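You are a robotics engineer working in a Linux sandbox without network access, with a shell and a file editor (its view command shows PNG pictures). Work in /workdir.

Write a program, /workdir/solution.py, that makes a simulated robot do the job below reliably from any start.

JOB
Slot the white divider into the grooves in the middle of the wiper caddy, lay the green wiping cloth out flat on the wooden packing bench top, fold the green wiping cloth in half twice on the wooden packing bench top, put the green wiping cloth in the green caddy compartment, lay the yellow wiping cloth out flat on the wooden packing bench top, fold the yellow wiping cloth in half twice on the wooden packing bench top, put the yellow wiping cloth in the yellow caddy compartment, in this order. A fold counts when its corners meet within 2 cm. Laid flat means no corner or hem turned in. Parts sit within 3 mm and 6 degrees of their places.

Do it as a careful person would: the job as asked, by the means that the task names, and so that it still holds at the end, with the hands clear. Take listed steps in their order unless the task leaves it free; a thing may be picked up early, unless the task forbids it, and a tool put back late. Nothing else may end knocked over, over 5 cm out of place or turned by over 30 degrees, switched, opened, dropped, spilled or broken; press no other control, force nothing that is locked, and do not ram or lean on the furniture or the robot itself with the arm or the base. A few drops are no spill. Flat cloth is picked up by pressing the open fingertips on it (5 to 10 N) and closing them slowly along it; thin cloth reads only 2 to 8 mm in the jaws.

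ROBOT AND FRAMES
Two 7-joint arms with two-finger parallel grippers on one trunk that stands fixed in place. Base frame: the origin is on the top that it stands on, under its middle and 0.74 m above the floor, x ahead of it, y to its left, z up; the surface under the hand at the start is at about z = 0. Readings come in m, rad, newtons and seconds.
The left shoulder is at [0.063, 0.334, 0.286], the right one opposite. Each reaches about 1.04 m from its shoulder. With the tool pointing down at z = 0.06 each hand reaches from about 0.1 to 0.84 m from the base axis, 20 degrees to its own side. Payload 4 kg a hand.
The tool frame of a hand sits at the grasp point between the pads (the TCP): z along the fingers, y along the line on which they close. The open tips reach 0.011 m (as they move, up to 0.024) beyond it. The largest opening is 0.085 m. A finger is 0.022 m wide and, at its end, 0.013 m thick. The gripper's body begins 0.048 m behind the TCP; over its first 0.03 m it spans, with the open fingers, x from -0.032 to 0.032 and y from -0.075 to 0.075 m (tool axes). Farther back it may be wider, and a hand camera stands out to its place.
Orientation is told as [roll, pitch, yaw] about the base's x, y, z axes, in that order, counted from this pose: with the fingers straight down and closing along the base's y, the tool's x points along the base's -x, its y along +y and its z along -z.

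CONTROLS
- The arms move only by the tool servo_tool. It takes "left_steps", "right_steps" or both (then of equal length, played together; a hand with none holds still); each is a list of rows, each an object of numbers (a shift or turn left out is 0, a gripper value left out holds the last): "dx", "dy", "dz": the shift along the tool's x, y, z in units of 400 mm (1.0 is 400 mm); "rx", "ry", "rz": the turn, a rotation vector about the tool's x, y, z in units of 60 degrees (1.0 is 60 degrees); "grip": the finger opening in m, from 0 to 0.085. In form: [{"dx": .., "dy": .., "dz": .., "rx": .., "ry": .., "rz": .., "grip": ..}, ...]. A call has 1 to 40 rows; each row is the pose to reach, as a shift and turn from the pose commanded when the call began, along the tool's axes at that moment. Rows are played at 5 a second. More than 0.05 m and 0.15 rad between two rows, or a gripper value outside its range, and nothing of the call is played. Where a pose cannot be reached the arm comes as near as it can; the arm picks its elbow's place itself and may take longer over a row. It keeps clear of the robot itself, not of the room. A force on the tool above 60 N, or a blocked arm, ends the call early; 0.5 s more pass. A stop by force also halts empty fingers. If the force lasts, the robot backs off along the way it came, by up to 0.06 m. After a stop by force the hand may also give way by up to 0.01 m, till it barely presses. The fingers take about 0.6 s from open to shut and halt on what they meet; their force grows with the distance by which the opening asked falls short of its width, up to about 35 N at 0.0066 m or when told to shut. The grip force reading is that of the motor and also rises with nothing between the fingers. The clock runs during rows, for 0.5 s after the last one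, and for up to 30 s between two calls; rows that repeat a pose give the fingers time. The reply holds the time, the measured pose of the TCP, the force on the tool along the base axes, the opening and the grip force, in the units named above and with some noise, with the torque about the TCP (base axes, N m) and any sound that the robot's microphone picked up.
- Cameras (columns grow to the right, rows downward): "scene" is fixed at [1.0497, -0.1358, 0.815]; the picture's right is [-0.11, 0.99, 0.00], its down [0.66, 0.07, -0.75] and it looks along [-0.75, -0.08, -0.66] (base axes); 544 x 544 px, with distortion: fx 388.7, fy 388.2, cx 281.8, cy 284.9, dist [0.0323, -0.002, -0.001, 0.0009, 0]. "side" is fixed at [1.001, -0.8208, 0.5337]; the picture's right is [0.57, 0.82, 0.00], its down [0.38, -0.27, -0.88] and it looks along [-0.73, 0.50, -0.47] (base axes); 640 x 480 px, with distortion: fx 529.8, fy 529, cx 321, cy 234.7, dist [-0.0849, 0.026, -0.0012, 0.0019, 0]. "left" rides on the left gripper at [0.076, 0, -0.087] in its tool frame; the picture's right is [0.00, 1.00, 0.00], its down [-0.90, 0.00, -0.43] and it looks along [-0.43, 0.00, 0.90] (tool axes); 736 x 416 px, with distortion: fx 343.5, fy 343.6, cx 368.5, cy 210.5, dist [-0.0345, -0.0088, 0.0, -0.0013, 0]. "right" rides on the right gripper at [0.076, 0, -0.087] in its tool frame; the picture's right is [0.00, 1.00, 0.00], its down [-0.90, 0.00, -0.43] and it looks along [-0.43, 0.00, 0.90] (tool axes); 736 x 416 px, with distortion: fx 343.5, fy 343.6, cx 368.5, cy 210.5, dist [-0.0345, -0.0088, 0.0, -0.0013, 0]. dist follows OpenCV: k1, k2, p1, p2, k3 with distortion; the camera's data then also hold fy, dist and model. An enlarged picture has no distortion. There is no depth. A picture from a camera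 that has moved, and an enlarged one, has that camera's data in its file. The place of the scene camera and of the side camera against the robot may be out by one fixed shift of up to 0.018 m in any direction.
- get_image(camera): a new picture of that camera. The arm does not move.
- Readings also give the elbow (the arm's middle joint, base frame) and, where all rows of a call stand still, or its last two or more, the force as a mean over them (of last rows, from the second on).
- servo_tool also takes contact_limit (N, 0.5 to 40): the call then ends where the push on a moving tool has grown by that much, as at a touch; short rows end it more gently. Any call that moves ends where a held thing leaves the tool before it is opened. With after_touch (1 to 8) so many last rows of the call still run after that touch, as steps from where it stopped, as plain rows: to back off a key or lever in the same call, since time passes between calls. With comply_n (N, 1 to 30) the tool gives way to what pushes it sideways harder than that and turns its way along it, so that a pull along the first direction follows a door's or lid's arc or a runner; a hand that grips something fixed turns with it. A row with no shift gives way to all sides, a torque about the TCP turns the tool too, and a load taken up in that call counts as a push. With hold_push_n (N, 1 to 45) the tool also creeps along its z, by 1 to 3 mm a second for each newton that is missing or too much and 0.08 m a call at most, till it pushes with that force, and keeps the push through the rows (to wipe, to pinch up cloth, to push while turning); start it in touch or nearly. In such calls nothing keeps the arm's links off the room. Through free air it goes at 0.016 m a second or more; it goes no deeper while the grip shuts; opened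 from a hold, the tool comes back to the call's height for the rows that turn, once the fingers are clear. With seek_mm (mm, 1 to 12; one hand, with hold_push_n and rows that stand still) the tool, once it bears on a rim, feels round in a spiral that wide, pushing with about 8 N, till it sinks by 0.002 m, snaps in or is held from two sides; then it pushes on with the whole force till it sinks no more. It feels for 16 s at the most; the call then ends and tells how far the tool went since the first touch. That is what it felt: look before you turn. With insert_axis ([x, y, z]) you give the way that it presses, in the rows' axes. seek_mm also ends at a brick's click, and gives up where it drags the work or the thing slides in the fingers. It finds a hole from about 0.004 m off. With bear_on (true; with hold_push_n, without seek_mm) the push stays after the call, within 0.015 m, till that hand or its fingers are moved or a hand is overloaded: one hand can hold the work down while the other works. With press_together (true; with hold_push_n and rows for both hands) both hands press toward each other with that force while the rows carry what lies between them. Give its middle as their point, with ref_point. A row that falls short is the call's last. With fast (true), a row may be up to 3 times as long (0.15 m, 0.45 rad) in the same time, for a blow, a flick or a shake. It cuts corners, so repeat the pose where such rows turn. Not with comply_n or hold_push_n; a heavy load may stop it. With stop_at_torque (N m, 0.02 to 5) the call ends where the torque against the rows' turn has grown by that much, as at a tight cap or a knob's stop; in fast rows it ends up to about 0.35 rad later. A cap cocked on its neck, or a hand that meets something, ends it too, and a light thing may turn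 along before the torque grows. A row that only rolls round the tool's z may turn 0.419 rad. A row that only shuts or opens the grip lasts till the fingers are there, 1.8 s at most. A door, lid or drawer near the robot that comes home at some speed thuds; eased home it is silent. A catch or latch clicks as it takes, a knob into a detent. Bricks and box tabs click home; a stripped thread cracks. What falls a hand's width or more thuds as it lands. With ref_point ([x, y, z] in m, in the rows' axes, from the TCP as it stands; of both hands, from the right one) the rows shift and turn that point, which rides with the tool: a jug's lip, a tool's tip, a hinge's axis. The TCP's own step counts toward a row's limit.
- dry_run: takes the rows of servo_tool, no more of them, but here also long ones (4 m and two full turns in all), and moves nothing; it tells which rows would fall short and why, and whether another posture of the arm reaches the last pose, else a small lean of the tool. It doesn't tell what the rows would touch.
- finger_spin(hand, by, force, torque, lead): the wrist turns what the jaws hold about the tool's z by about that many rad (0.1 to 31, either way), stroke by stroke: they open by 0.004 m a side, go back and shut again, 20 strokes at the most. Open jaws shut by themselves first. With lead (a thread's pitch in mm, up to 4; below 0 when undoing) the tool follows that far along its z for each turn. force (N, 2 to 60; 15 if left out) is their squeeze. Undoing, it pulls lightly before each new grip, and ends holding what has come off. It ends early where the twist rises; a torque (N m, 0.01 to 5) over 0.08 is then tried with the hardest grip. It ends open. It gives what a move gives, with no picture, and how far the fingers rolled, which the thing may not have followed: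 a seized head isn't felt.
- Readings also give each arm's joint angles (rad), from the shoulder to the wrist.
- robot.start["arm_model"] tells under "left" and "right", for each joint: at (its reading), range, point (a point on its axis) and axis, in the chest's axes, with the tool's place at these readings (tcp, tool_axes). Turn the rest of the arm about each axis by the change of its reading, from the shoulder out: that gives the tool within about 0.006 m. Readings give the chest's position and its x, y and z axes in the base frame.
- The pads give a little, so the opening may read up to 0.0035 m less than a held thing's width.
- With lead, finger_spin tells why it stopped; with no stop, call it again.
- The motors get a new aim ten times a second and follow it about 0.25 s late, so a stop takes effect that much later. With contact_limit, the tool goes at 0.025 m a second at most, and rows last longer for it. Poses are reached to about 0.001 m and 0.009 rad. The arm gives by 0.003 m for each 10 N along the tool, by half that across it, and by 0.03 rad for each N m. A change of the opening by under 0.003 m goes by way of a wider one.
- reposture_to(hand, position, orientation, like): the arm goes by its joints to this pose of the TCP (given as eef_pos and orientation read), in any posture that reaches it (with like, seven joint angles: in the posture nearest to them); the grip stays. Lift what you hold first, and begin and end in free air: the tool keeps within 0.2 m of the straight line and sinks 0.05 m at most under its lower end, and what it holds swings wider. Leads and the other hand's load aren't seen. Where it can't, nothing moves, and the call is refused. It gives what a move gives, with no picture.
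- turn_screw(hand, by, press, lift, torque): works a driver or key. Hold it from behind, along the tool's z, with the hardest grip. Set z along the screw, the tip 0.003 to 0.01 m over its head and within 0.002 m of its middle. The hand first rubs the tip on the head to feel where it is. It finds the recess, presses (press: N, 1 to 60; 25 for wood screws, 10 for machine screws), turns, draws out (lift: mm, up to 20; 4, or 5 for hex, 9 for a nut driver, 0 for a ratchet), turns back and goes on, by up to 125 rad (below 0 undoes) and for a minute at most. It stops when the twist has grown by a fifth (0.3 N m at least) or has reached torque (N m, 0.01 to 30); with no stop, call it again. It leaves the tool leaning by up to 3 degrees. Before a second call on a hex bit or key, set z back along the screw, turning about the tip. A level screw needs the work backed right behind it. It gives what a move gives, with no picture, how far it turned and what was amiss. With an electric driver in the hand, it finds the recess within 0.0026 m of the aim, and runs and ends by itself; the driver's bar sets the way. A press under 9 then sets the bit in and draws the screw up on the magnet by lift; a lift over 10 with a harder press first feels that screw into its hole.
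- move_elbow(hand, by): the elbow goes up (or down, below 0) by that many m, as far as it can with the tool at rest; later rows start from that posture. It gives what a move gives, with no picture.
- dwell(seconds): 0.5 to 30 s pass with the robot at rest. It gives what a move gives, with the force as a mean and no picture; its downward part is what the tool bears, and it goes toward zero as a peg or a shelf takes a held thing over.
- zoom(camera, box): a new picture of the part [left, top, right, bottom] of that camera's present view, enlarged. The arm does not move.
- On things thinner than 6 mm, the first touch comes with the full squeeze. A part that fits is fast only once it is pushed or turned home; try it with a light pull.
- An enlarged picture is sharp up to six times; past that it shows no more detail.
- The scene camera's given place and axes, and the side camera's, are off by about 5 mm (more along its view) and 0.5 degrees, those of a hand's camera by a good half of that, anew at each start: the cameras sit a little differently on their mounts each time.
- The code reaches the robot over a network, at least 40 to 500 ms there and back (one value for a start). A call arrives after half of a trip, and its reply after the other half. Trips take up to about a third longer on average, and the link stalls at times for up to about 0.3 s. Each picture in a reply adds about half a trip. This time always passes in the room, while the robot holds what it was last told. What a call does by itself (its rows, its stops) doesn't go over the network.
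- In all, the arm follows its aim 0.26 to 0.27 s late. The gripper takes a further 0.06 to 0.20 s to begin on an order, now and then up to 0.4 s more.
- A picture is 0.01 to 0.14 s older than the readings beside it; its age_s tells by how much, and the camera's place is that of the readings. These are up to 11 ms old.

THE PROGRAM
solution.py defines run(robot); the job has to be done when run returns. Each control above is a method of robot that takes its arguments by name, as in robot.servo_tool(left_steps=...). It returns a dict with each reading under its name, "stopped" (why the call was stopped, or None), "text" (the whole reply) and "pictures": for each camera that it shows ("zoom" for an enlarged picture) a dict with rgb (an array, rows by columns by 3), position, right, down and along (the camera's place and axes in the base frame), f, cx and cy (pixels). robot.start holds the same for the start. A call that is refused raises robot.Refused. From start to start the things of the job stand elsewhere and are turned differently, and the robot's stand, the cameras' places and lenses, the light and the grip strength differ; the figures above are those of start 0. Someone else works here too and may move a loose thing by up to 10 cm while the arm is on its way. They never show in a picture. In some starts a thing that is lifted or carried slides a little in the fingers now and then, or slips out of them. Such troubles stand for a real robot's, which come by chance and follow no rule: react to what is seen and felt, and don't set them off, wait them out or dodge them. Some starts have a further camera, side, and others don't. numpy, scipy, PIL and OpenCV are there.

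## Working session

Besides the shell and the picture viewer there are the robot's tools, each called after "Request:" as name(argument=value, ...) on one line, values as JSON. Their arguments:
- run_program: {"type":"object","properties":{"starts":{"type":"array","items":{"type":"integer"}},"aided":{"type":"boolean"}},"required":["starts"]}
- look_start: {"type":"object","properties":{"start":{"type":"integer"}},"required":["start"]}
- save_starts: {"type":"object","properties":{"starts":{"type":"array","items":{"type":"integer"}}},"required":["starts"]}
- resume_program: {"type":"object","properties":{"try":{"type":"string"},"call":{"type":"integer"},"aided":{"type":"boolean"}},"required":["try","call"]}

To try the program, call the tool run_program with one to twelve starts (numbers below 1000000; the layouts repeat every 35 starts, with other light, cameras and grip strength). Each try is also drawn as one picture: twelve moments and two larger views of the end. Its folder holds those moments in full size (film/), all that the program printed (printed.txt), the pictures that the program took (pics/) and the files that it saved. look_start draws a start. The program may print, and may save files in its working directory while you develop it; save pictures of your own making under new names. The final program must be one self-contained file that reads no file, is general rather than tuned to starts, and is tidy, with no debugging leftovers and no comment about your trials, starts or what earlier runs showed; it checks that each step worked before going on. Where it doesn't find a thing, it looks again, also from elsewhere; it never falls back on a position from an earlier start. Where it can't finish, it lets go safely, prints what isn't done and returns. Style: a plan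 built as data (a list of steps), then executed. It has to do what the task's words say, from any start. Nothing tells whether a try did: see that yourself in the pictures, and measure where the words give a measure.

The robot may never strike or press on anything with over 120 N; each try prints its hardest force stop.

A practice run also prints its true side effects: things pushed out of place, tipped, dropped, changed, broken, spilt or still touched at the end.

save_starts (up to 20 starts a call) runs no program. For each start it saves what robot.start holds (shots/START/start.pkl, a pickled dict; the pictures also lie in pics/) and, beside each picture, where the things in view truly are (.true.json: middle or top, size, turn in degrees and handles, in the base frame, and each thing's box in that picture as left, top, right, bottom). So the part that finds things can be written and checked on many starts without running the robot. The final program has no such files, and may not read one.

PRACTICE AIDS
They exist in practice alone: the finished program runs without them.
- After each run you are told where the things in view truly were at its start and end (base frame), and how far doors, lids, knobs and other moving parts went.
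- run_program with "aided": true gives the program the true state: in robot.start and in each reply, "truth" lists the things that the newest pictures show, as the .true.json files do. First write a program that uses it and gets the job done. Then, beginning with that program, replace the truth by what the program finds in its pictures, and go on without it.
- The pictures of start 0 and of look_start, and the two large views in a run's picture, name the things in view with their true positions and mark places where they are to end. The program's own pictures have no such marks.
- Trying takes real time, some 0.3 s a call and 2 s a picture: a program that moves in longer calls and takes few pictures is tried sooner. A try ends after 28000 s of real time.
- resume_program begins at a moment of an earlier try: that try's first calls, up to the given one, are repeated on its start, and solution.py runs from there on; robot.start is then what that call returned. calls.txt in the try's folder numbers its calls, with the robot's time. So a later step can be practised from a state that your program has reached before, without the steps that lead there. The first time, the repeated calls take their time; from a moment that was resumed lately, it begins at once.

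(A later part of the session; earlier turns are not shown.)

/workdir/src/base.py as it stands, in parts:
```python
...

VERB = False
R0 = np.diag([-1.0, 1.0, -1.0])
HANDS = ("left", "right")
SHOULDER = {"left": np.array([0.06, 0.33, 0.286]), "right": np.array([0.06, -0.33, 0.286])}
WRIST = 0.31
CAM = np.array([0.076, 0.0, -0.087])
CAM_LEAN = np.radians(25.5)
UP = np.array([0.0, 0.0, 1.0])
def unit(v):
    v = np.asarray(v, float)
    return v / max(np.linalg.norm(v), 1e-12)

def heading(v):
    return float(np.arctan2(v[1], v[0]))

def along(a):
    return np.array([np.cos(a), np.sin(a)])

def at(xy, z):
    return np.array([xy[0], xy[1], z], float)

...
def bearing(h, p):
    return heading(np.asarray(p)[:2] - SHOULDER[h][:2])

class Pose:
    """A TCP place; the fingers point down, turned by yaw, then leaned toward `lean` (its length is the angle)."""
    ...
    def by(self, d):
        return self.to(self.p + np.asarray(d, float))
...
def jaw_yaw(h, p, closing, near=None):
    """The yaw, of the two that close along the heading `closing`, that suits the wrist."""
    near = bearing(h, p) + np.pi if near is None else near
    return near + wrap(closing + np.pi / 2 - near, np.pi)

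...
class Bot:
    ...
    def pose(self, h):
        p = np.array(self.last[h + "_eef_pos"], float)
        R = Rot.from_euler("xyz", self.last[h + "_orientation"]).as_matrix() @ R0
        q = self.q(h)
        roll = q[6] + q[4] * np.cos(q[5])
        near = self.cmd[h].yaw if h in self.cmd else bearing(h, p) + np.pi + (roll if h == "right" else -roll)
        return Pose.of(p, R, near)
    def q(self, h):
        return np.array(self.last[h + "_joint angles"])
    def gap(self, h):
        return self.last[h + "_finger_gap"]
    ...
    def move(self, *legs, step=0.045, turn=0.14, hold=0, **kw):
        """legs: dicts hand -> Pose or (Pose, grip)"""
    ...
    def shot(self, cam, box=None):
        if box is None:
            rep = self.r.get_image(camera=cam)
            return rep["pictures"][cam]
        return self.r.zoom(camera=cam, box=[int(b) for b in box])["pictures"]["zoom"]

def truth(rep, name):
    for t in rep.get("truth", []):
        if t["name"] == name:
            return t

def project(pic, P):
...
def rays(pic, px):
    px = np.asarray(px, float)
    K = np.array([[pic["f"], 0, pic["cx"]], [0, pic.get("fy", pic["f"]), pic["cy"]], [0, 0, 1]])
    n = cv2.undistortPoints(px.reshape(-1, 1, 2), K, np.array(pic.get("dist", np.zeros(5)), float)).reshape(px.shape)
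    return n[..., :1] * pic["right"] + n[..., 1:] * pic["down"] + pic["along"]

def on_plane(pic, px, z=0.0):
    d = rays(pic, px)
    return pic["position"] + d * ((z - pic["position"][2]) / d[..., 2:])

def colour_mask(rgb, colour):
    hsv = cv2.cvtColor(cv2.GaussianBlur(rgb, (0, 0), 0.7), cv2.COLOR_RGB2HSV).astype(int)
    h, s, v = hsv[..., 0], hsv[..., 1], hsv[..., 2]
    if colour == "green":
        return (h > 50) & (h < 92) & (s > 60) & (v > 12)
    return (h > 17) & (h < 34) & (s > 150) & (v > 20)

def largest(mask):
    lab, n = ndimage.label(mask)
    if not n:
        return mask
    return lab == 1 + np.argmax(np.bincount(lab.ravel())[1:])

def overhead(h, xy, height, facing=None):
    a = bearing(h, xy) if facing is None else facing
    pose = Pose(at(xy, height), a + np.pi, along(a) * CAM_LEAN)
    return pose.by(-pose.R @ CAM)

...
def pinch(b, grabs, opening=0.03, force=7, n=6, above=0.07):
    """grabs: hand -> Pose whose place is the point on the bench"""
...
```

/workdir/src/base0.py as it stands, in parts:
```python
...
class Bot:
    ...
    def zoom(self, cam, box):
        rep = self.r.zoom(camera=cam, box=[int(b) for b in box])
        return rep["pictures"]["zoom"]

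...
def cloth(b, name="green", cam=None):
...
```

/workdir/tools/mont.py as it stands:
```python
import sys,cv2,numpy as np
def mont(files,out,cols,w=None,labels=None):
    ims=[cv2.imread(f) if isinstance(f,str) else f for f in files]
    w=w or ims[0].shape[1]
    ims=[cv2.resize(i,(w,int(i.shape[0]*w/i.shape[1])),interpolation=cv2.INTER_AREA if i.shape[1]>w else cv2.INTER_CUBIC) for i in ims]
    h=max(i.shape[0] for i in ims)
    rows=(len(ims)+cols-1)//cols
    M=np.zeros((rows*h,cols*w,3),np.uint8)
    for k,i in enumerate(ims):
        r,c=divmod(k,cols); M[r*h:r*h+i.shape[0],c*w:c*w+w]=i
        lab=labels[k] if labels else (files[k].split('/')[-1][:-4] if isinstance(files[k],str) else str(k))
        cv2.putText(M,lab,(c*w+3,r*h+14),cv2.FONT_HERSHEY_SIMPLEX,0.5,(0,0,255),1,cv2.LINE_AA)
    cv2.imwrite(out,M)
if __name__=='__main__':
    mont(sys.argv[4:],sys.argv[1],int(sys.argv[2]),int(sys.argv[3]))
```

Request:
run_program(starts=[1,2,8,12], aided=true)

```text
start 1: the program ran to its end; ended at 69 s after 35 calls; force stops 0; side effects: wc green is still touched; picture: runs/006_start1/film.png
truly, at the start (base frame, m): white divider middle [0.487, 0.121, 0.018], turned 96.0 degrees; green wiping cloth middle [0.454, -0.647, 0.015]; wooden packing bench top top [0.17, -0.225, 0.0], turned -90.0 degrees; green caddy compartment top [0.44, -0.085, 0.004], turned 90.0 degrees; yellow wiping cloth middle [0.125, -0.607, 0.021]; yellow caddy compartment top [0.25, -0.085, 0.004], turned 90.0 degrees; wiper caddy middle [0.345, -0.085, 0.02], turned 90.0 degrees
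truly, at the end (base frame, m): white divider middle [0.487, 0.121, 0.018], turned 96.0 degrees; green wiping cloth middle [0.378, -0.283, 0.368]; wooden packing bench top top [0.17, -0.225, 0.0], turned -90.0 degrees; green caddy compartment top [0.44, -0.085, 0.004], turned 90.0 degrees; yellow wiping cloth middle [0.125, -0.607, 0.021]; yellow caddy compartment top [0.25, -0.085, 0.004], turned 90.0 degrees; wiper caddy middle [0.345, -0.085, 0.02], turned 90.0 degrees
truly, parts that move: filler tool head slides from 0 (shut) to 40 (open) mm: 0 at the start, 0 to 0 on the way, 0 at the end
[ 0.442  0.065  0.389  1.658 -0.028  1.424 -0.052] [-0.255  0.115  0.476  1.843 -0.099  0.756  0.093]
pinch right [ 0.419 -0.54   0.   ] z touch 0.0228 z 0.0259 gap 0.0026 t 19.3
pinch right [ 0.324 -0.469  0.   ] z touch 0.0254 z 0.0256 gap 0.0018 t 45.0
  t=49.4 n=14 right p=[ 0.3787 -0.3052  0.5409] err=10.6mm 0.012 f=[-1.7, 0.2, 0.4] gap=0.0018 q=[-0.1   0.1  -0.2   0.99  0.02  2.05 -2.43] stop=None
[ 0.25   0.4   -0.028  2.171 -1.649  1.194  2.55 ] [-0.094  0.103 -0.199  0.986  0.017  2.053 -2.429] 0.0018
  t=54.8 n=3 right p=[ 0.3784 -0.3041  0.542 ] err=9.1mm 0.010 f=[-0.4, 0.1, -0.3] gap=0.0018 q=[ 0.    0.1  -0.08  0.98  0.    2.06 -2.42] stop=None
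  t=56.4 n=7 right p=[ 0.3797 -0.3016  0.5433] err=6.9mm 0.350 f=[-0.5, 0.5, -0.2] gap=0.0018 q=[-0.    0.1  -0.11  0.98  0.01  2.05 -2.09] stop=None
  t=58.4 n=10 right p=[ 0.3792 -0.3009  0.5438] err=6.3mm 0.525 f=[-0.4, 0.5, -0.3] gap=0.0018 q=[-0.03  0.1  -0.14  0.98  0.02  2.05 -1.57] stop=None
  t=60.4 n=11 right p=[ 0.3792 -0.3009  0.5449] err=5.2mm 0.682 f=[0.1, 0.5, 0.2] gap=0.0018 q=[ 0.04  0.09 -0.04  0.98  0.    2.05 -1.01] stop=None
  t=62.4 n=12 right p=[ 0.3794 -0.3006  0.5449] err=5.2mm 0.760 f=[0.2, -0.3, -0.9] gap=0.0018 q=[ 0.01  0.09 -0.09  0.98  0.01  2.05 -0.4 ] stop=None
  t=64.6 n=13 right p=[ 0.3791 -0.3005  0.5441] err=6.0mm 0.794 f=[-0.4, -0.9, -0.6] gap=0.0018 q=[-0.02  0.1  -0.13  0.98  0.01  2.05  0.26] stop=None
  t=66.6 n=13 right p=[ 0.3792 -0.3001  0.5445] err=5.6mm 0.885 f=[-0.2, -0.1, -1.0] gap=0.0018 q=[ 0.04  0.09 -0.06  0.98  0.01  2.05  0.88] stop=None
  t=68.8 n=14 right p=[ 0.3796 -0.3001  0.5449] err=5.1mm 0.925 f=[0.3, -0.9, 0.1] gap=0.0018 q=[ 0.01  0.1  -0.1   0.98  0.02  2.05  1.53] stop=None
[ 0.25   0.398 -0.028  2.171 -1.649  1.196  2.55 ] [ 0.009  0.098 -0.105  0.977  0.019  2.051  1.529] 0.0018

start 2: the program ran to its end; ended at 75 s after 35 calls; force stops 0; side effects: wc green is still touched; picture: runs/006_start2/film.png
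truly, at the start (base frame, m): white divider middle [0.364, 0.065, 0.018], turned 8.0 degrees; green wiping cloth middle [0.444, -0.721, 0.02]; wooden packing bench top top [0.17, -0.225, 0.0], turned -90.0 degrees; green caddy compartment top [0.44, -0.085, 0.004], turned 90.0 degrees; yellow wiping cloth middle [0.168, -0.684, 0.021]; yellow caddy compartment top [0.25, -0.085, 0.004], turned 90.0 degrees; wiper caddy middle [0.345, -0.085, 0.02], turned 90.0 degrees
truly, at the end (base frame, m): white divider middle [0.364, 0.065, 0.018], turned 8.0 degrees; green wiping cloth middle [0.374, -0.279, 0.366]; wooden packing bench top top [0.17, -0.225, 0.0], turned -90.0 degrees; green caddy compartment top [0.44, -0.085, 0.004], turned 90.0 degrees; yellow wiping cloth middle [0.168, -0.684, 0.021]; yellow caddy compartment top [0.25, -0.085, 0.004], turned 90.0 degrees; wiper caddy middle [0.345, -0.085, 0.02], turned 90.0 degrees
[ 0.442  0.068  0.393  1.655 -0.026  1.424 -0.049] [-0.754  0.213  0.052  1.714 -0.019  0.771  0.023]
pinch right [ 0.429 -0.694  0.   ] z touch 0.0273 z 0.0302 gap 0.0122 t 14.7
pinch right [ 0.366 -0.412  0.   ] z touch 0.0253 z 0.0257 gap 0.0035 t 47.5
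  t=51.5 n=13 right p=[ 0.3785 -0.3047  0.5406] err=10.6mm 0.016 f=[0.0, 0.9, -0.4] gap=0.0018 q=[-0.22  0.11 -0.35  0.98  0.04  2.05 -2.44] stop=None
[ 0.284  0.394  0.021  2.171 -1.649  1.215  2.545] [-0.215  0.112 -0.351  0.984  0.038  2.049 -2.447] 0.0018
  t=57.2 n=3 right p=[ 0.3788 -0.3038  0.5411] err=9.8mm 0.014 f=[-0.1, -0.2, -0.2] gap=0.0018 q=[-0.04  0.1  -0.13  0.99  0.01  2.05 -2.42] stop=None
  t=59.2 n=7 right p=[ 0.3789 -0.3019  0.543 ] err=7.3mm 0.416 f=[0.5, 0.4, 0.4] gap=0.0018 q=[ 0.05  0.1  -0.04  0.98  0.    2.05 -2.15] stop=None
  t=61.6 n=10 right p=[ 0.3799 -0.3014  0.5435] err=6.6mm 0.561 f=[-0.5, 1.3, -0.2] gap=0.0018 q=[ 0.02  0.1  -0.08  0.98  0.01  2.05 -1.6 ] stop=None
  t=64.0 n=12 right p=[ 0.38   -0.3003  0.5442] err=5.8mm 0.755 f=[-0.3, -0.1, -0.6] gap=0.0018 q=[-0.01  0.1  -0.11  0.98  0.    2.05 -1.1 ] stop=None
  t=66.8 n=13 right p=[ 0.3801 -0.2999  0.5449] err=5.1mm 0.659 f=[0.3, 0.1, -0.1] gap=0.0018 q=[ 0.06  0.1  -0.04  0.98  0.    2.05 -0.29] stop=None
  t=69.4 n=12 right p=[ 0.3792 -0.3004  0.5451] err=5.0mm 0.684 f=[0.6, -0.1, -0.1] gap=0.0018 q=[ 0.02  0.09 -0.08  0.98  0.01  2.05  0.38] stop=None
  t=71.8 n=12 right p=[ 0.3793 -0.2999  0.5456] err=4.5mm 0.759 f=[0.9, -0.1, 0.0] gap=0.0018 q=[-0.01  0.1  -0.13  0.98  0.01  2.05  1.  ] stop=None
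  t=74.3 n=13 right p=[ 0.3793 -0.3001  0.5445] err=5.5mm 0.794 f=[0.8, 0.2, 0.8] gap=0.0018 q=[ 0.06  0.1  -0.05  0.98  0.01  2.05  1.67] stop=None
[ 0.283  0.396  0.021  2.171 -1.651  1.216  2.546] [ 0.056  0.096 -0.047  0.979  0.01   2.053  1.667] 0.0018

start 8: the program ran to its end; ended at 70 s after 36 calls; force stops 0; side effects: wc green is still touched; picture: runs/006_start8/film.png
truly, at the start (base frame, m): white divider middle [0.415, 0.525, 0.018], turned 48.0 degrees; green wiping cloth middle [0.404, -0.317, 0.016]; wooden packing bench top top [0.17, 0.175, 0.0], turned -90.0 degrees; green caddy compartment top [0.44, 0.315, 0.004], turned 90.0 degrees; yellow wiping cloth middle [0.132, -0.185, 0.021]; yellow caddy compartment top [0.25, 0.315, 0.004], turned 90.0 degrees; wiper caddy middle [0.345, 0.315, 0.02], turned 90.0 degrees
truly, at the end (base frame, m): white divider middle [0.415, 0.525, 0.018], turned 48.0 degrees; green wiping cloth middle [0.396, -0.332, 0.448]; wooden packing bench top top [0.17, 0.175, 0.0], turned -90.0 degrees; green caddy compartment top [0.44, 0.315, 0.004], turned 90.0 degrees; yellow wiping cloth middle [0.132, -0.185, 0.021]; yellow caddy compartment top [0.25, 0.315, 0.004], turned 90.0 degrees
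[ 0.026  0.075 -0.056  1.642  0.     1.422 -0.082] [-0.297 -0.288 -0.22   2.178 -0.155  0.806  0.194]
pinch right [ 0.383 -0.274  0.   ] z touch 0.0226 z 0.0256 gap 0.0028 t 19.0
pinch right [ 0.412 -0.149  0.   ] z touch 0.0271 z 0.0276 gap 0.0083 t 45.1
  t=52.8 n=7 right p=[ 0.3757 -0.2994  0.5432] err=8.1mm 0.025 f=[0.0, 0.3, -0.7] gap=0.0034 q=[ 0.07  0.09 -0.03  0.99  0.    2.05 -2.41] stop=None
[-0.134  0.456 -0.532  2.159 -1.604  0.977  2.567] [ 0.07   0.087 -0.03   0.993  0.005  2.051 -2.412] 0.0034
  t=57.9 n=3 right p=[ 0.3772 -0.299   0.544 ] err=6.7mm 0.020 f=[-0.5, -0.5, 0.4] gap=0.0034 q=[ 0.07  0.09 -0.03  0.98  0.    2.05 -2.42] stop=None
  t=59.2 n=7 right p=[ 0.3788 -0.2997  0.5449] err=5.2mm 0.342 f=[-0.7, 0.2, 0.5] gap=0.0034 q=[ 0.05  0.09 -0.05  0.99  0.    2.05 -2.08] stop=None
  t=60.7 n=10 right p=[ 0.3793 -0.3001  0.5446] err=5.4mm 0.649 f=[-0.7, 0.4, -0.4] gap=0.0034 q=[ 0.03  0.1  -0.07  0.98  0.    2.05 -1.69] stop=None
  t=62.6 n=12 right p=[ 0.3792 -0.2998  0.545 ] err=5.1mm 0.678 f=[-0.5, -0.1, -0.5] gap=0.0034 q=[-0.    0.09 -0.11  0.98  0.01  2.05 -1.02] stop=None
  t=64.3 n=12 right p=[ 0.3802 -0.2999  0.5448] err=5.2mm 0.826 f=[1.2, -0.5, -0.5] gap=0.0034 q=[ 0.07  0.09 -0.03  0.98  0.    2.05 -0.46] stop=None
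  t=66.2 n=13 right p=[ 0.3796 -0.2997  0.5444] err=5.6mm 0.831 f=[0.3, 0.6, -0.1] gap=0.0034 q=[ 0.03  0.1  -0.07  0.98  0.    2.05  0.23] stop=None
  t=67.9 n=13 right p=[ 0.379  -0.3003  0.5447] err=5.4mm 0.976 f=[0.2, 0.0, -0.6] gap=0.0034 q=[-0.    0.09 -0.11  0.98  0.01  2.05  0.78] stop=None
  t=69.8 n=14 right p=[ 0.3802 -0.3002  0.5453] err=4.7mm 0.906 f=[-1.9, 0.3, -0.4] gap=0.0034 q=[ 0.04  0.1  -0.05  0.98  0.    2.05  1.56] stop=None
[-0.136  0.456 -0.532  2.161 -1.604  0.977  2.567] [ 0.04   0.098 -0.054  0.976  0.     2.053  1.56 ] 0.0034

start 12: the program ran to its end; ended at 70 s after 35 calls; force stops 0; side effects: wc green is still touched; picture: runs/006_start12/film.png
truly, at the start (base frame, m): white divider middle [0.38, 0.134, 0.018], turned -148.0 degrees; green wiping cloth middle [0.428, -0.681, 0.022]; wooden packing bench top top [0.17, -0.225, 0.0], turned -90.0 degrees; green caddy compartment top [0.44, -0.085, 0.004], turned 90.0 degrees; yellow wiping cloth middle [0.168, -0.698, 0.02]; yellow caddy compartment top [0.25, -0.085, 0.004], turned 90.0 degrees; wiper caddy middle [0.345, -0.085, 0.02], turned 90.0 degrees
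truly, at the end (base frame, m): white divider middle [0.38, 0.134, 0.018], turned -148.0 degrees; green wiping cloth middle [0.378, -0.272, 0.374]; wooden packing bench top top [0.17, -0.225, 0.0], turned -90.0 degrees; green caddy compartment top [0.44, -0.085, 0.004], turned 90.0 degrees; yellow wiping cloth middle [0.168, -0.698, 0.02]; yellow caddy compartment top [0.25, -0.085, 0.004], turned 90.0 degrees; wiper caddy middle [0.345, -0.085, 0.02], turned 90.0 degrees
truly, parts that move: filler tool head slides from 0 (shut) to 40 (open) mm: 0 at the start, 0 to 0 on the way, 0 at the end
[ 0.873  0.072  0.867  1.665 -0.059  1.431  0.002] [-0.841  0.124 -0.086  1.824  0.021  0.749 -0.016]
pinch right [ 0.434 -0.651  0.   ] z touch 0.0268 z 0.0296 gap 0.0052 t 15.1
pinch right [ 0.371 -0.52   0.   ] z touch 0.0256 z 0.0258 gap 0.0017 t 43.3
  t=48.1 n=14 right p=[ 0.3771 -0.3014  0.5419] err=8.7mm 0.006 f=[-1.5, -0.9, 0.4] gap=0.0017 q=[-0.01  0.1  -0.12  0.99  0.01  2.05 -2.44] stop=None
[ 0.604  0.394  0.426  2.192 -1.679  1.372  2.524] [-0.012  0.099 -0.117  0.986  0.01   2.056 -2.435] 0.0017
  t=53.6 n=3 right p=[ 0.3774 -0.3017  0.5426] err=8.0mm 0.013 f=[-0.3, 0.3, 0.1] gap=0.0017 q=[-0.01  0.09 -0.12  0.99  0.01  2.05 -2.43] stop=None
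  t=55.3 n=7 right p=[ 0.3787 -0.3017  0.5439] err=6.5mm 0.491 f=[0.3, -0.8, 0.1] gap=0.0017 q=[-0.02  0.1  -0.13  0.98  0.01  2.05 -2.23] stop=None
  t=57.6 n=11 right p=[ 0.3799 -0.3015  0.5444] err=5.8mm 0.598 f=[-0.7, -0.4, -1.5] gap=0.0017 q=[-0.05  0.1  -0.16  0.98  0.01  2.05 -1.64] stop=None
  t=59.9 n=12 right p=[ 0.3801 -0.3011  0.5445] err=5.6mm 0.715 f=[0.4, -0.9, -0.5] gap=0.0017 q=[ 0.02  0.1  -0.08  0.98  0.    2.05 -1.05] stop=None
  t=62.3 n=13 right p=[ 0.3796 -0.3014  0.5454] err=4.8mm 0.830 f=[-0.5, -0.9, 0.6] gap=0.0017 q=[-0.01  0.1  -0.12  0.97  0.02  2.05 -0.47] stop=None
  t=64.8 n=13 right p=[ 0.3804 -0.2995  0.545 ] err=5.0mm 0.768 f=[-0.5, 0.1, -0.7] gap=0.0017 q=[ 0.06  0.09 -0.03  0.98  0.    2.05  0.3 ] stop=None
  t=67.1 n=13 right p=[ 0.38   -0.2999  0.5448] err=5.2mm 0.934 f=[0.2, -0.3, -0.7] gap=0.0017 q=[ 0.03  0.1  -0.06  0.98  0.    2.05  0.83] stop=None
  t=69.8 n=14 right p=[ 0.3801 -0.2996  0.5444] err=5.6mm 0.817 f=[0.2, 0.1, -0.3] gap=0.0017 q=[0.1  0.09 0.01 0.98 0.01 2.05 1.65] stop=None
[ 0.602  0.396  0.426  2.192 -1.681  1.375  2.524] [0.103 0.094 0.007 0.983 0.007 2.049 1.649] 0.0017
```

```bash
cd /workdir; python3 -c "
import sys,glob,cv2,numpy as np; sys.path.insert(0,'tools')
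from mont import mont
ims=[]
for s in (1,2,8,12):
    z=sorted(glob.glob(f'runs/006_start{s}/pics/*zoom.png'))
    ims.append(cv2.resize(np.rot90(cv2.imread(z[1])).copy(),(235,416)))
    fs=sorted(glob.glob(f'runs/006_start{s}/pics/*left.png'))[1:]
    ims+=[cv2.imread(f)[:,250:485] for f in fs]
mont(ims,'view/a.png',9,215)"
```

```text
(no output)
```

View /workdir/view/a.png

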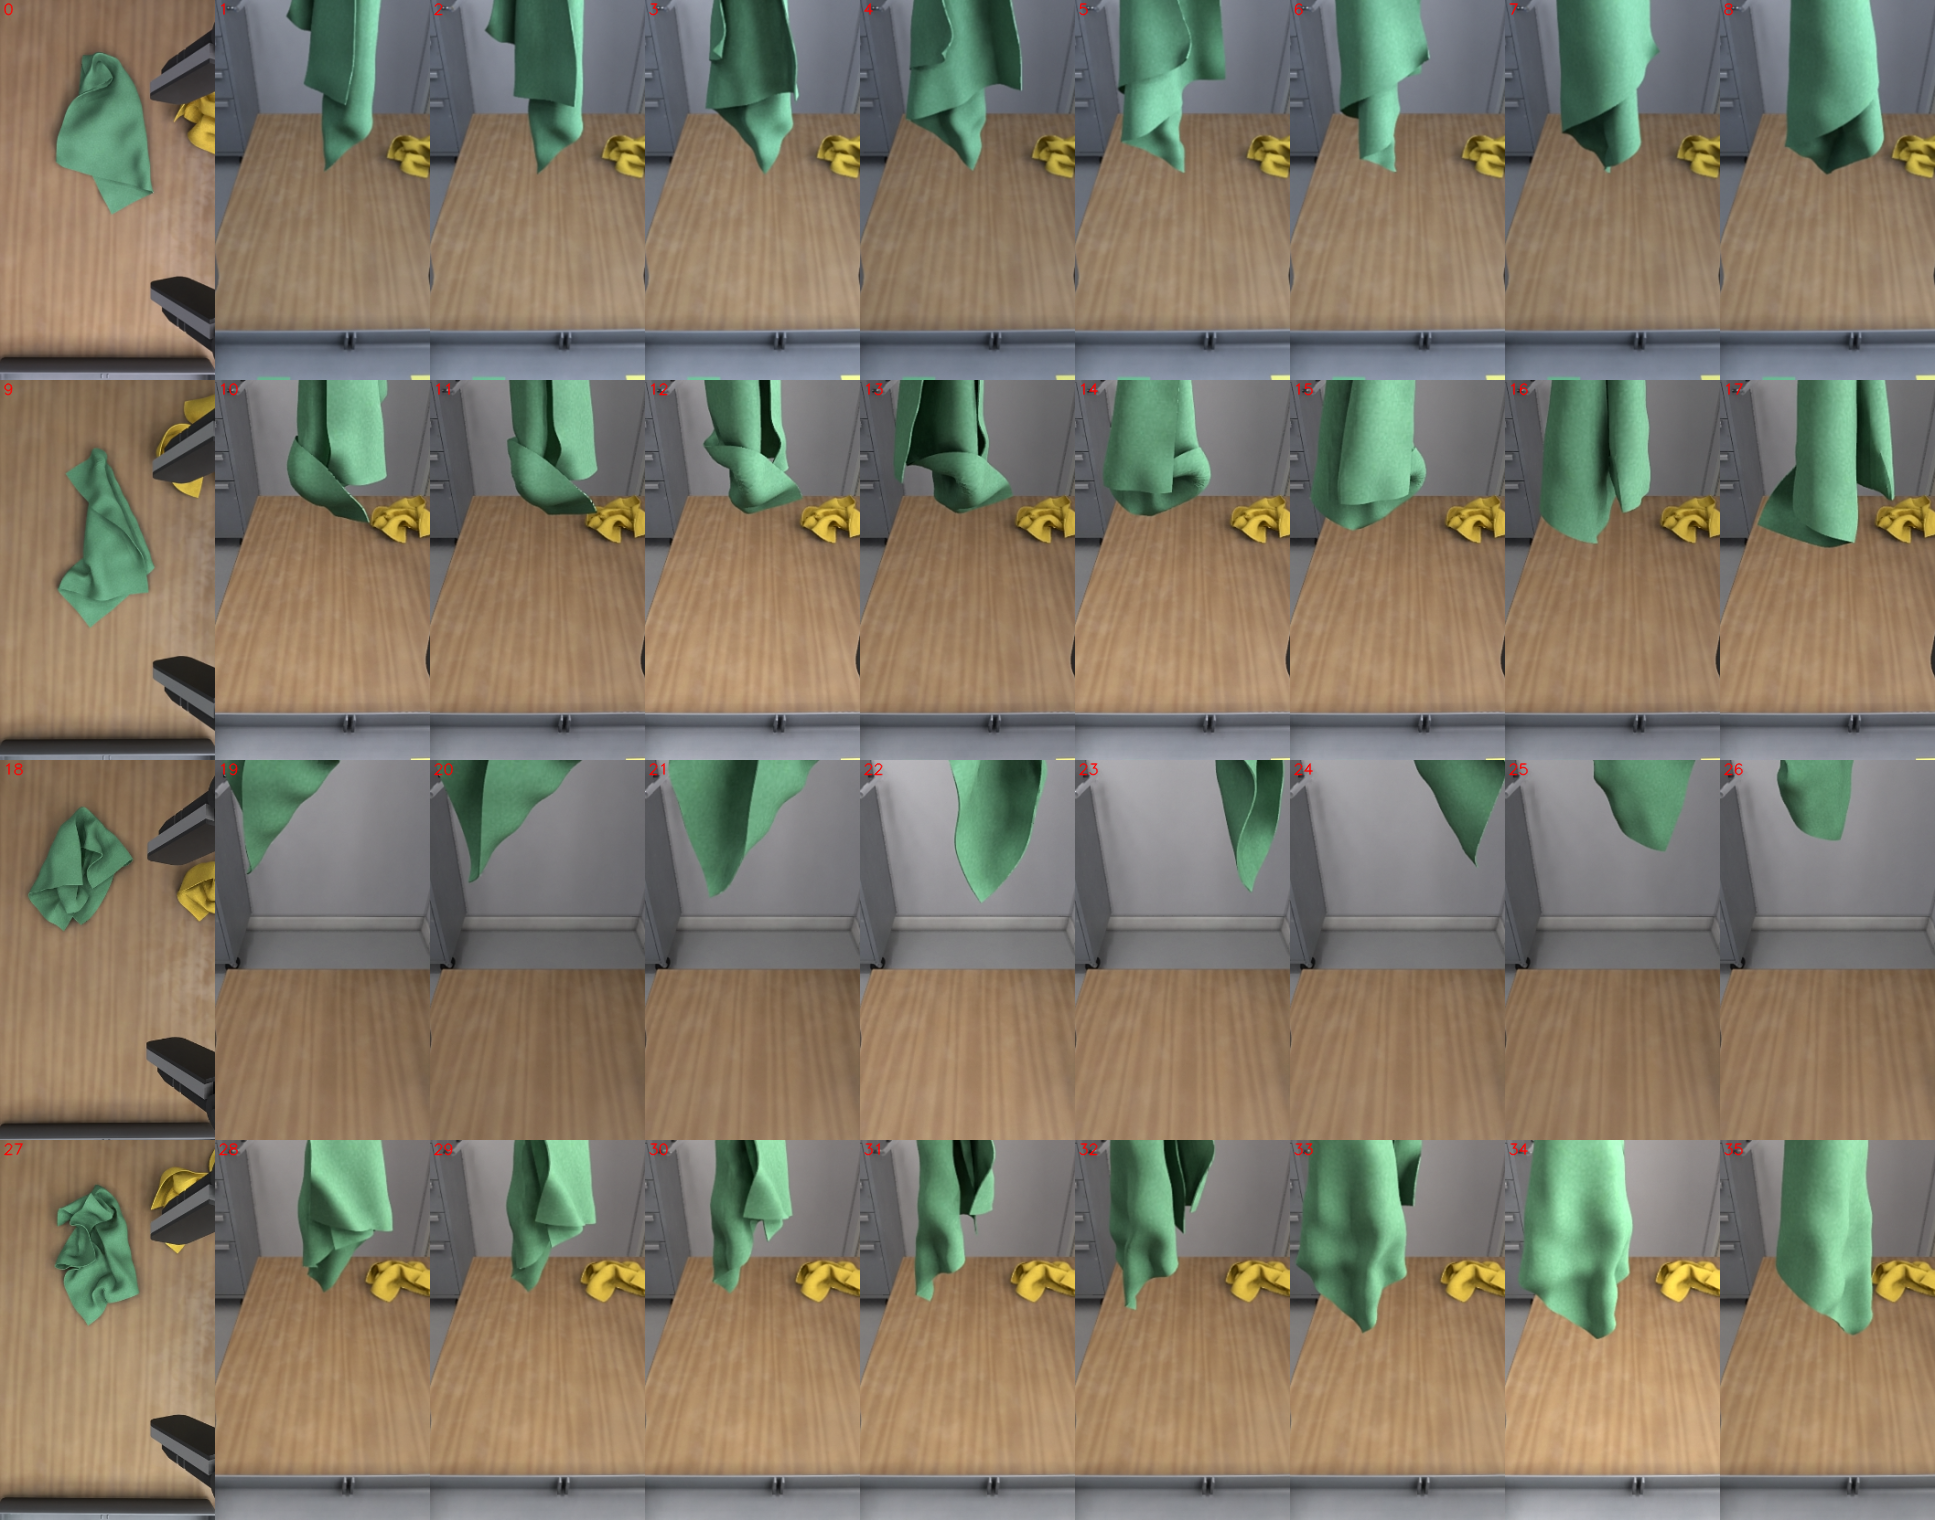

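```bash
cd /workdir; ls runs/006_start8/film; python3 -c "
import sys,glob,cv2,numpy as np; sys.path.insert(0,'tools')
from mont import mont
ims=[sorted(glob.glob(f'runs/006_start{s}/pics/*side.png'))[1] for s in (1,2,8,12)]
ims+=sorted(glob.glob('runs/006_start8/film/*'))[2:6]
mont(ims,'view/a.png',4,440)"
```

```text
00_0s.png
01_6s.png
02_11s.png
03_19s.png
04_27s.png
05_33s.png
06_45s.png
07_51s.png
08_57s.png
09_63s.png
10_68s.png
11_70s.png
```

View /workdir/view/a.png

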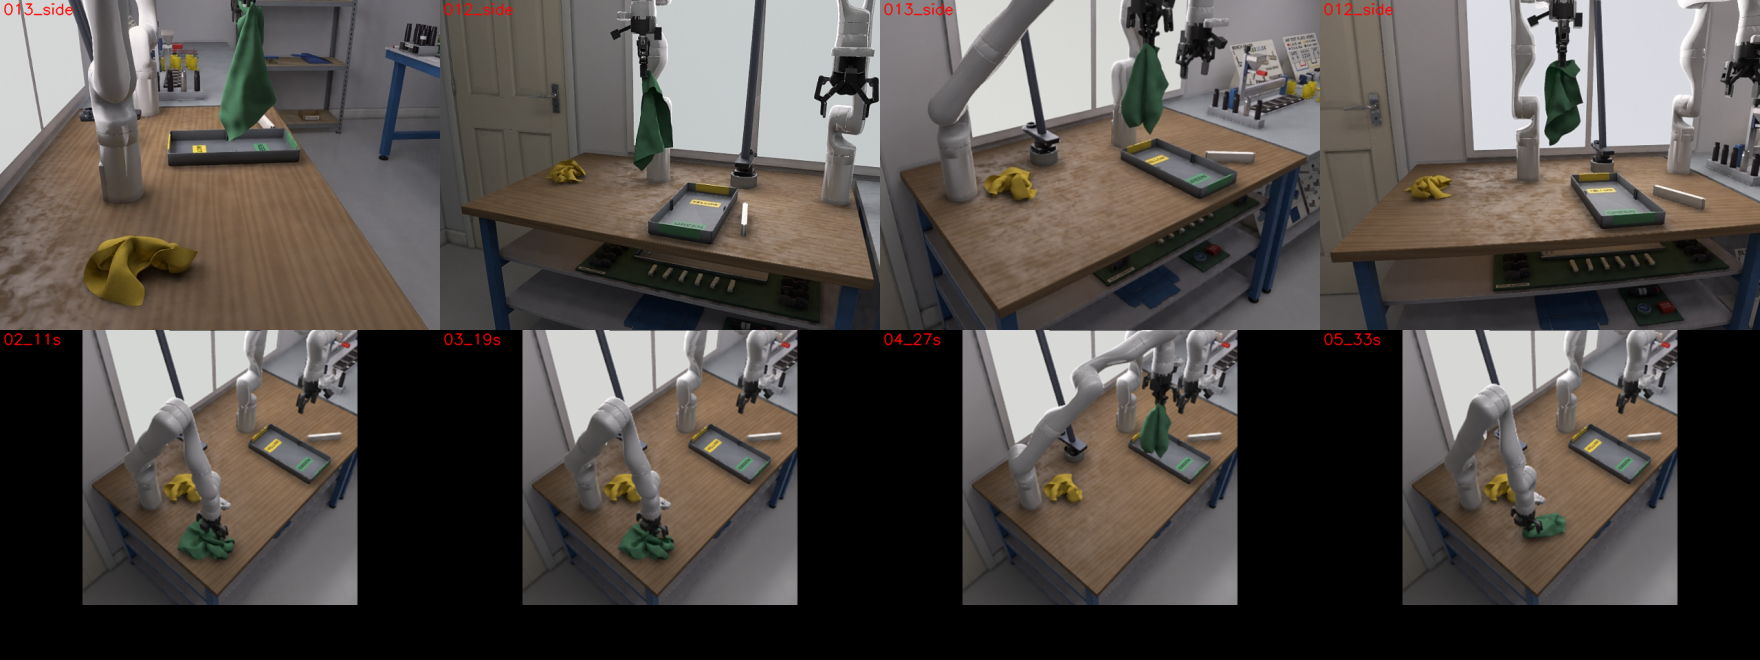

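```bash
cd /workdir; cat > tools/colstat.py <<'E'
import sys,json,pickle,glob; sys.path.insert(0,'src')
from base import *
out={k:[] for k in ('wood','green','yellow','gl','yl','caddy','div')}
for i in range(35):
    s=pickle.load(open(f'shots/{i}/start.pkl','rb'))
    for cam,p in s['pictures'].items():
        T={x['name']:x for x in json.load(open(f'shots/{i}/pics/000_{cam}.true.json'))['things']}
        if 'wiper caddy' not in T: continue
        cy=T['wiper caddy']['centre'][1]
        pts={'wood':[0.4,cy-0.25,0],'gl':[0.452,cy+0.035,0.004],'yl':[0.238,cy+0.038,0.004],'caddy':[0.36,cy,0.004]}
        for k,n in (('green','green wiping cloth'),('yellow','yellow wiping cloth'),('div','white divider')):
            if n in T and 'box' in T[n]: pts[k]=np.array(T[n]['centre'])+[0,0,0.012]
        for k,P in pts.items():
            u=np.round(project(p,P)).astype(int); h,w=p['rgb'].shape[:2]
            if 4<u[0]<w-4 and 4<u[1]<(h-4 if cam in('scene','side') else 250):
                r=3 if k in('green','yellow','wood') else 1
                out[k].append((cam in HANDS,np.median(p['rgb'][u[1]-r:u[1]+r+1,u[0]-r:u[0]+r+1].reshape(-1,3),0)))
np.set_printoptions(precision=2,suppress=True,linewidth=200)
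for k,v in out.items():
  for hand in (True,False):
    a=np.array([x for f,x in v if f==hand]).reshape(-1,3)+4
    if len(a)<2: continue
    pc=lambda x:np.percentile(x,[0,5,15,50,85,95,100])
    print(k,hand,len(a),'G/R',pc(np.log(a[:,1]/a[:,0])),'G/B',pc(np.log(a[:,1]/a[:,2])),'G',pc(a[:,1])[[0,3,6]])
E
python3 tools/colstat.py
```

```text
wood True 55 G/R [-0.28 -0.24 -0.21 -0.2  -0.15 -0.14 -0.06] G/B [0.15 0.2  0.22 0.25 0.28 0.29 0.3 ] G [115. 143. 159.]
wood False 70 G/R [-0.24 -0.23 -0.22 -0.18 -0.15 -0.12  0.05] G/B [-0.05  0.14  0.16  0.2   0.26  0.28  0.33] G [ 95. 116. 146.]
green True 34 G/R [0.39 0.41 0.43 0.49 0.55 0.62 0.97] G/B [0.17 0.22 0.25 0.29 0.33 0.36 0.67] G [ 37.   85.5 166. ]
green False 70 G/R [0.39 0.41 0.42 0.5  0.65 0.78 1.04] G/B [0.2  0.24 0.26 0.3  0.41 0.52 0.66] G [ 25.   66.5 149. ]
yellow False 70 G/R [-0.36 -0.31 -0.26 -0.2  -0.15 -0.14 -0.11] G/B [0.82 0.87 0.9  1.   1.37 1.77 1.98] G [ 36.  95. 157.]
gl True 41 G/R [0.39 0.47 0.47 0.49 0.54 0.55 0.63] G/B [0.21 0.23 0.25 0.27 0.3  0.31 0.32] G [172. 209. 238.]
gl False 70 G/R [-0.04 -0.01  0.02  0.26  0.47  0.51  0.6 ] G/B [-0.08 -0.07 -0.05  0.13  0.25  0.34  0.39] G [ 46. 139. 196.]
yl False 70 G/R [-0.13 -0.12 -0.1  -0.05  0.    0.02  0.03] G/B [-0.09 -0.06 -0.01  0.54  0.71  0.82  0.92] G [ 15.  174.5 259. ]
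caddy True 27 G/R [-0.07 -0.02  0.    0.02  0.05  0.08  0.15] G/B [-0.14 -0.11 -0.09 -0.06 -0.04 -0.04 -0.02] G [148. 168. 184.]
caddy False 70 G/R [-0.05 -0.03 -0.01  0.02  0.04  0.06  0.07] G/B [-0.12 -0.09 -0.08 -0.06 -0.03 -0.01  0.03] G [ 46. 139. 173.]
div True 21 G/R [-0.09 -0.02 -0.    0.    0.01  0.02  0.04] G/B [-0.02 -0.02 -0.01  0.    0.01  0.01  0.04] G [237. 254. 259.]
div False 70 G/R [-0.19 -0.15 -0.11 -0.05 -0.01  0.01  0.02] G/B [-0.02 -0.    0.01  0.05  0.12  0.18  0.26] G [ 58.  124.5 259. ]
```

```bash
cd /workdir; python3 - <<'E'
s=open('src/base.py').read()
i=s.index('def colour_mask'); j=s.index('def largest')
s=s[:i]+'''def tint(rgb, colour):
    """How strongly each pixel has the cloth's colour: about 0 on wood and grey, about 1 on the cloth."""
    r, g, b = np.moveaxis(np.log(rgb.astype(np.float32) + 4), -1, 0)
    if colour == "green":
        return np.where(g - b > 0.05, (g - r + 0.15) / 0.62, 0)
    return np.where((g - r > -0.55) & (g - r < 0.12), (g - b - 0.22) / 0.72, 0)

def colour_mask(rgb, colour):
    return tint(cv2.GaussianBlur(rgb, (0, 0), 0.7), colour) > 0.52

'''+s[j:]
s=s.replace('VERB = False\n','''VERB = False
_LOG = open("log.txt", "w")
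say = print
def print(*a, **k):
    say(*a, file=_LOG, flush=True)
np.set_printoptions(precision=3, suppress=True, linewidth=200)
''')
open('src/base.py','w').write(s)
E
sed -i 's/^_LOG = open("log.txt", "w")/_LOG = open("log.txt", "a")/' src/base.py
cat > src/air.py <<'E'
SIDE = 0.29

def resample(c, step):
    c = np.vstack([c, c[:1]]).astype(float)
    s = np.r_[0, np.cumsum(np.linalg.norm(np.diff(c, axis=0), axis=1))]
    t = np.arange(0, s[-1], step)
    return np.stack([np.interp(t, s, c[:, 0]), np.interp(t, s, c[:, 1])], 1)

def cross(a, b):
    return a[..., 0] * b[..., 1] - a[..., 1] * b[..., 0]

def border(mask):
    c = max(cv2.findContours(mask.astype(np.uint8), cv2.RETR_EXTERNAL, cv2.CHAIN_APPROX_NONE)[0], key=len)[:, 0]
    c = ndimage.gaussian_filter1d(c.astype(float), 1.0, axis=0, mode="wrap")
    return c if cross(c, np.roll(c, -1, 0)).sum() > 0 else c[::-1]

def vertices(c, k, least):
    """Indices where an anticlockwise outline turns left by more than `least` within k points, and the turns."""
    a, b = c - np.roll(c, k, 0), np.roll(c, -k, 0) - c
    turn = np.arctan2(cross(a, b), (a * b).sum(1))
    peak = ndimage.maximum_filter1d(turn, 2 * k + 1, mode="wrap")
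    return np.nonzero((turn == peak) & (turn > least))[0], turn

def carried(pic, holder):
    """The picture with its camera told relative to the holding hand."""
    T = Rot.from_rotvec([0, 0, -holder.yaw]).as_matrix()
    return {**pic, "position": T @ (pic["position"] - holder.p), **{k: T @ pic[k] for k in ("right", "down", "along")}}

def hanging_mask(view, colour):
    m = colour_mask(view["rgb"], colour)
    lab, n = ndimage.label(m)
    g = np.mgrid[-0.03:0.031:0.01, -0.03:0.031:0.01, -0.16:-0.05:0.01].reshape(3, -1).T
    u = np.round(project(view, g)).astype(int)
    u = u[(u >= 0).all(1) & (u[:, 0] < m.shape[1]) & (u[:, 1] < m.shape[0])]
    votes = np.bincount(lab[u[:, 1], u[:, 0]], minlength=n + 1)[1:]
    if not n or not votes.max():
        return None
    return ndimage.binary_fill_holes(lab == 1 + votes.argmax())

def meet(origins, dirs):
    A = np.eye(3) - dirs[:, :, None] * dirs[:, None, :]
    return np.linalg.solve(A.sum(0), np.einsum("nij,nj->i", A, origins))

class Hanging:
    """The shape of a hanging cloth, in the holder's frame, from its silhouettes as it is turned."""
    def __init__(self, views, colour):
        self.views, self.outside, self.rays = [], [], []
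        for v in views:
            m = hanging_mask(v, colour)
            if m is None:
                continue
            self.views.append(v)
            self.outside.append(ndimage.distance_transform_edt(~m))
            c = resample(border(m), 1.0)
            idx, turn = vertices(c, 7, np.radians(35))
            idx = [i for i in idx if 6 < c[i, 1] < m.shape[0] - 6]
            d = rays(v, c[idx]) if idx else np.zeros((0, 3))
            self.rays.append((d / np.linalg.norm(d, axis=1, keepdims=True), turn[idx]))
    def excess(self, P):
        """How far points lie outside the silhouettes (m)."""
        out = []
        for v, dist in zip(self.views, self.outside):
            u = project(v, P)
            px = ndimage.map_coordinates(dist, [u[..., 1], u[..., 0]], order=1, mode="nearest")
            out.append(px * ((P - v["position"]) @ v["along"]) / v["f"])
        return np.max(out, 0)
    def body(self):
        g = np.mgrid[-0.15:0.15:0.004, -0.15:0.15:0.004, -0.47:-0.04:0.004].reshape(3, -1).T
        return g[self.excess(g) < 0.002]
    def points(self, tol=0.006):
        """Sharp points that several silhouettes agree on: (place, sum of their turns, count)."""
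        O = np.array([v["position"] for v in self.views])
        found = []
        for i in range(len(O)):
            for j in range(i + 1, len(O)):
                if abs(self.views[i]["along"][:2] @ self.views[j]["along"][:2]) > 0.95 * np.sum(self.views[i]["along"][:2] ** 2):
                    continue
                for a in self.rays[i][0]:
                    for b in self.rays[j][0]:
                        P = meet(O[[i, j]], np.array([a, b]))
                        used = []
                        for k, (d, turn) in enumerate(self.rays):
                            miss = np.linalg.norm(np.cross(P - O[k], d), axis=1)
                            if len(miss) and miss.min() < tol:
                                used.append((k, miss.argmin(), miss.min()))
                        if len(used) < 2:
                            continue
                        P = meet(O[[k for k, _, _ in used]], np.array([self.rays[k][0][n] for k, n, _ in used]))
                        if P[2] < -0.08 and self.excess(P[None])[0] < 0.008:
                            found.append((P, sum(self.rays[k][1][n] * (1 - 0.5 * e / tol) for k, n, e in used), {(k, n) for k, n, _ in used}))
        out, taken = [], set()
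        for P, score, used in sorted(found, key=lambda f: -f[1]):
            if len(used - taken) >= 2 and all(np.linalg.norm(P - q[0]) > 0.012 for q in out):
                out.append((P, score * len(used - taken) / len(used), len(used - taken)))
                taken |= used
        return out
    def way_in(self, body, P):
        """The level heading in which the jaws best come at P, and how wide the cloth is there."""
        near = body[(body[:, 2] > P[2] - 0.004) & (body[:, 2] < P[2] + 0.03)][:, :2] - P[:2]
        best = None
        for a in np.arange(0, 2 * np.pi, np.radians(10)):
            f, s = near @ along(a), near @ along(a + np.pi / 2)
            swept = (f < 0.026) & (np.abs(s) < 0.05)
            cost = np.sum((s[swept] / 0.02) ** 2) + 6 * np.sum(f[swept] < -0.004)
            inside = (f > 0) & (f < 0.026) & (np.abs(s) < 0.012)
            cost = (cost + 20) / (inside.sum() + 1)
            if best is None or cost < best[0]:
                best = (cost, a, np.abs(s[swept]).max() if swept.any() else 0)
        return best
E
cat > src/exp5.py <<'E'
def run(robot):
    b = Bot(robot)
    G = truth(robot.start, "green wiping cloth"); C = truth(robot.start, "wiper caddy")
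    y0 = C["centre"][1] - 0.093
    c = G["centre"]
    b.move({"left": Pose([0.4, 0.3, 0.35], np.pi), "right": overhead("right", c, 0.42)})
    pic = b.shot("right", [248, 90, 488, 330])
    o = resample(on_plane(pic, border(largest(colour_mask(pic["rgb"], "green"))), 0.008)[::-1, :2], 0.001)
    i1, t1 = vertices(o, 8, 0.8); _, t2 = vertices(o, 25, 0.8)
    i = max(i1, key=lambda i: min(t1[i], 1.6) + min(t2[i], 1.6))
    d = unit(unit(o[i - 25] - o[i]) + unit(o[(i + 25) % len(o)] - o[i]))
    t = o[i] + d * 0.035
    pinch(b, {"right": Pose(at(t, 0), jaw_yaw("right", t, heading(d) + np.pi / 2))}, 0.035, above=0.09, n=4)
    H = np.array([0.40, y0 - 0.13, 0.48])
    a0 = bearing("right", H) + np.pi
    b.move({"right": b.cmd["right"].by([0, 0, 0.2])}, {"right": Pose(H, a0 - 1.9)})
    way = np.radians(-100)
    view = Pose(at(H[:2] - 0.26 * along(way), 0.34), way + np.pi, along(way) * np.radians(88))
    b.move({"left": Pose(view.p + [0, 0.08, 0], way + np.pi, along(way) * 0.5)}, {"left": view})
    print(b.q("left"), b.q("right"), b.gap("right"))
    views = []
    for k in range(8):
        b.move({"right": Pose(H, a0 - 1.9 + k * 0.52)}, hold=2)
        views.append(carried(b.shot("left"), b.pose("right")))
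    import pickle; pickle.dump(views, open("views.pkl", "wb"))
    t0 = time.process_time()
    hang = Hanging(views, "green"); body = hang.body()
    print("lowest", body[:, 2].min(), time.process_time() - t0)
    pts = hang.points()
    for P, sc, n in pts:
        print(P, round(np.linalg.norm(P + [0, 0, 0.02]), 3), round(sc, 2), n, np.array(hang.way_in(body, P)))
    print(time.process_time() - t0)
E
cat src/base.py src/air.py src/exp5.py > solution.py
```

```text
(no output)
```

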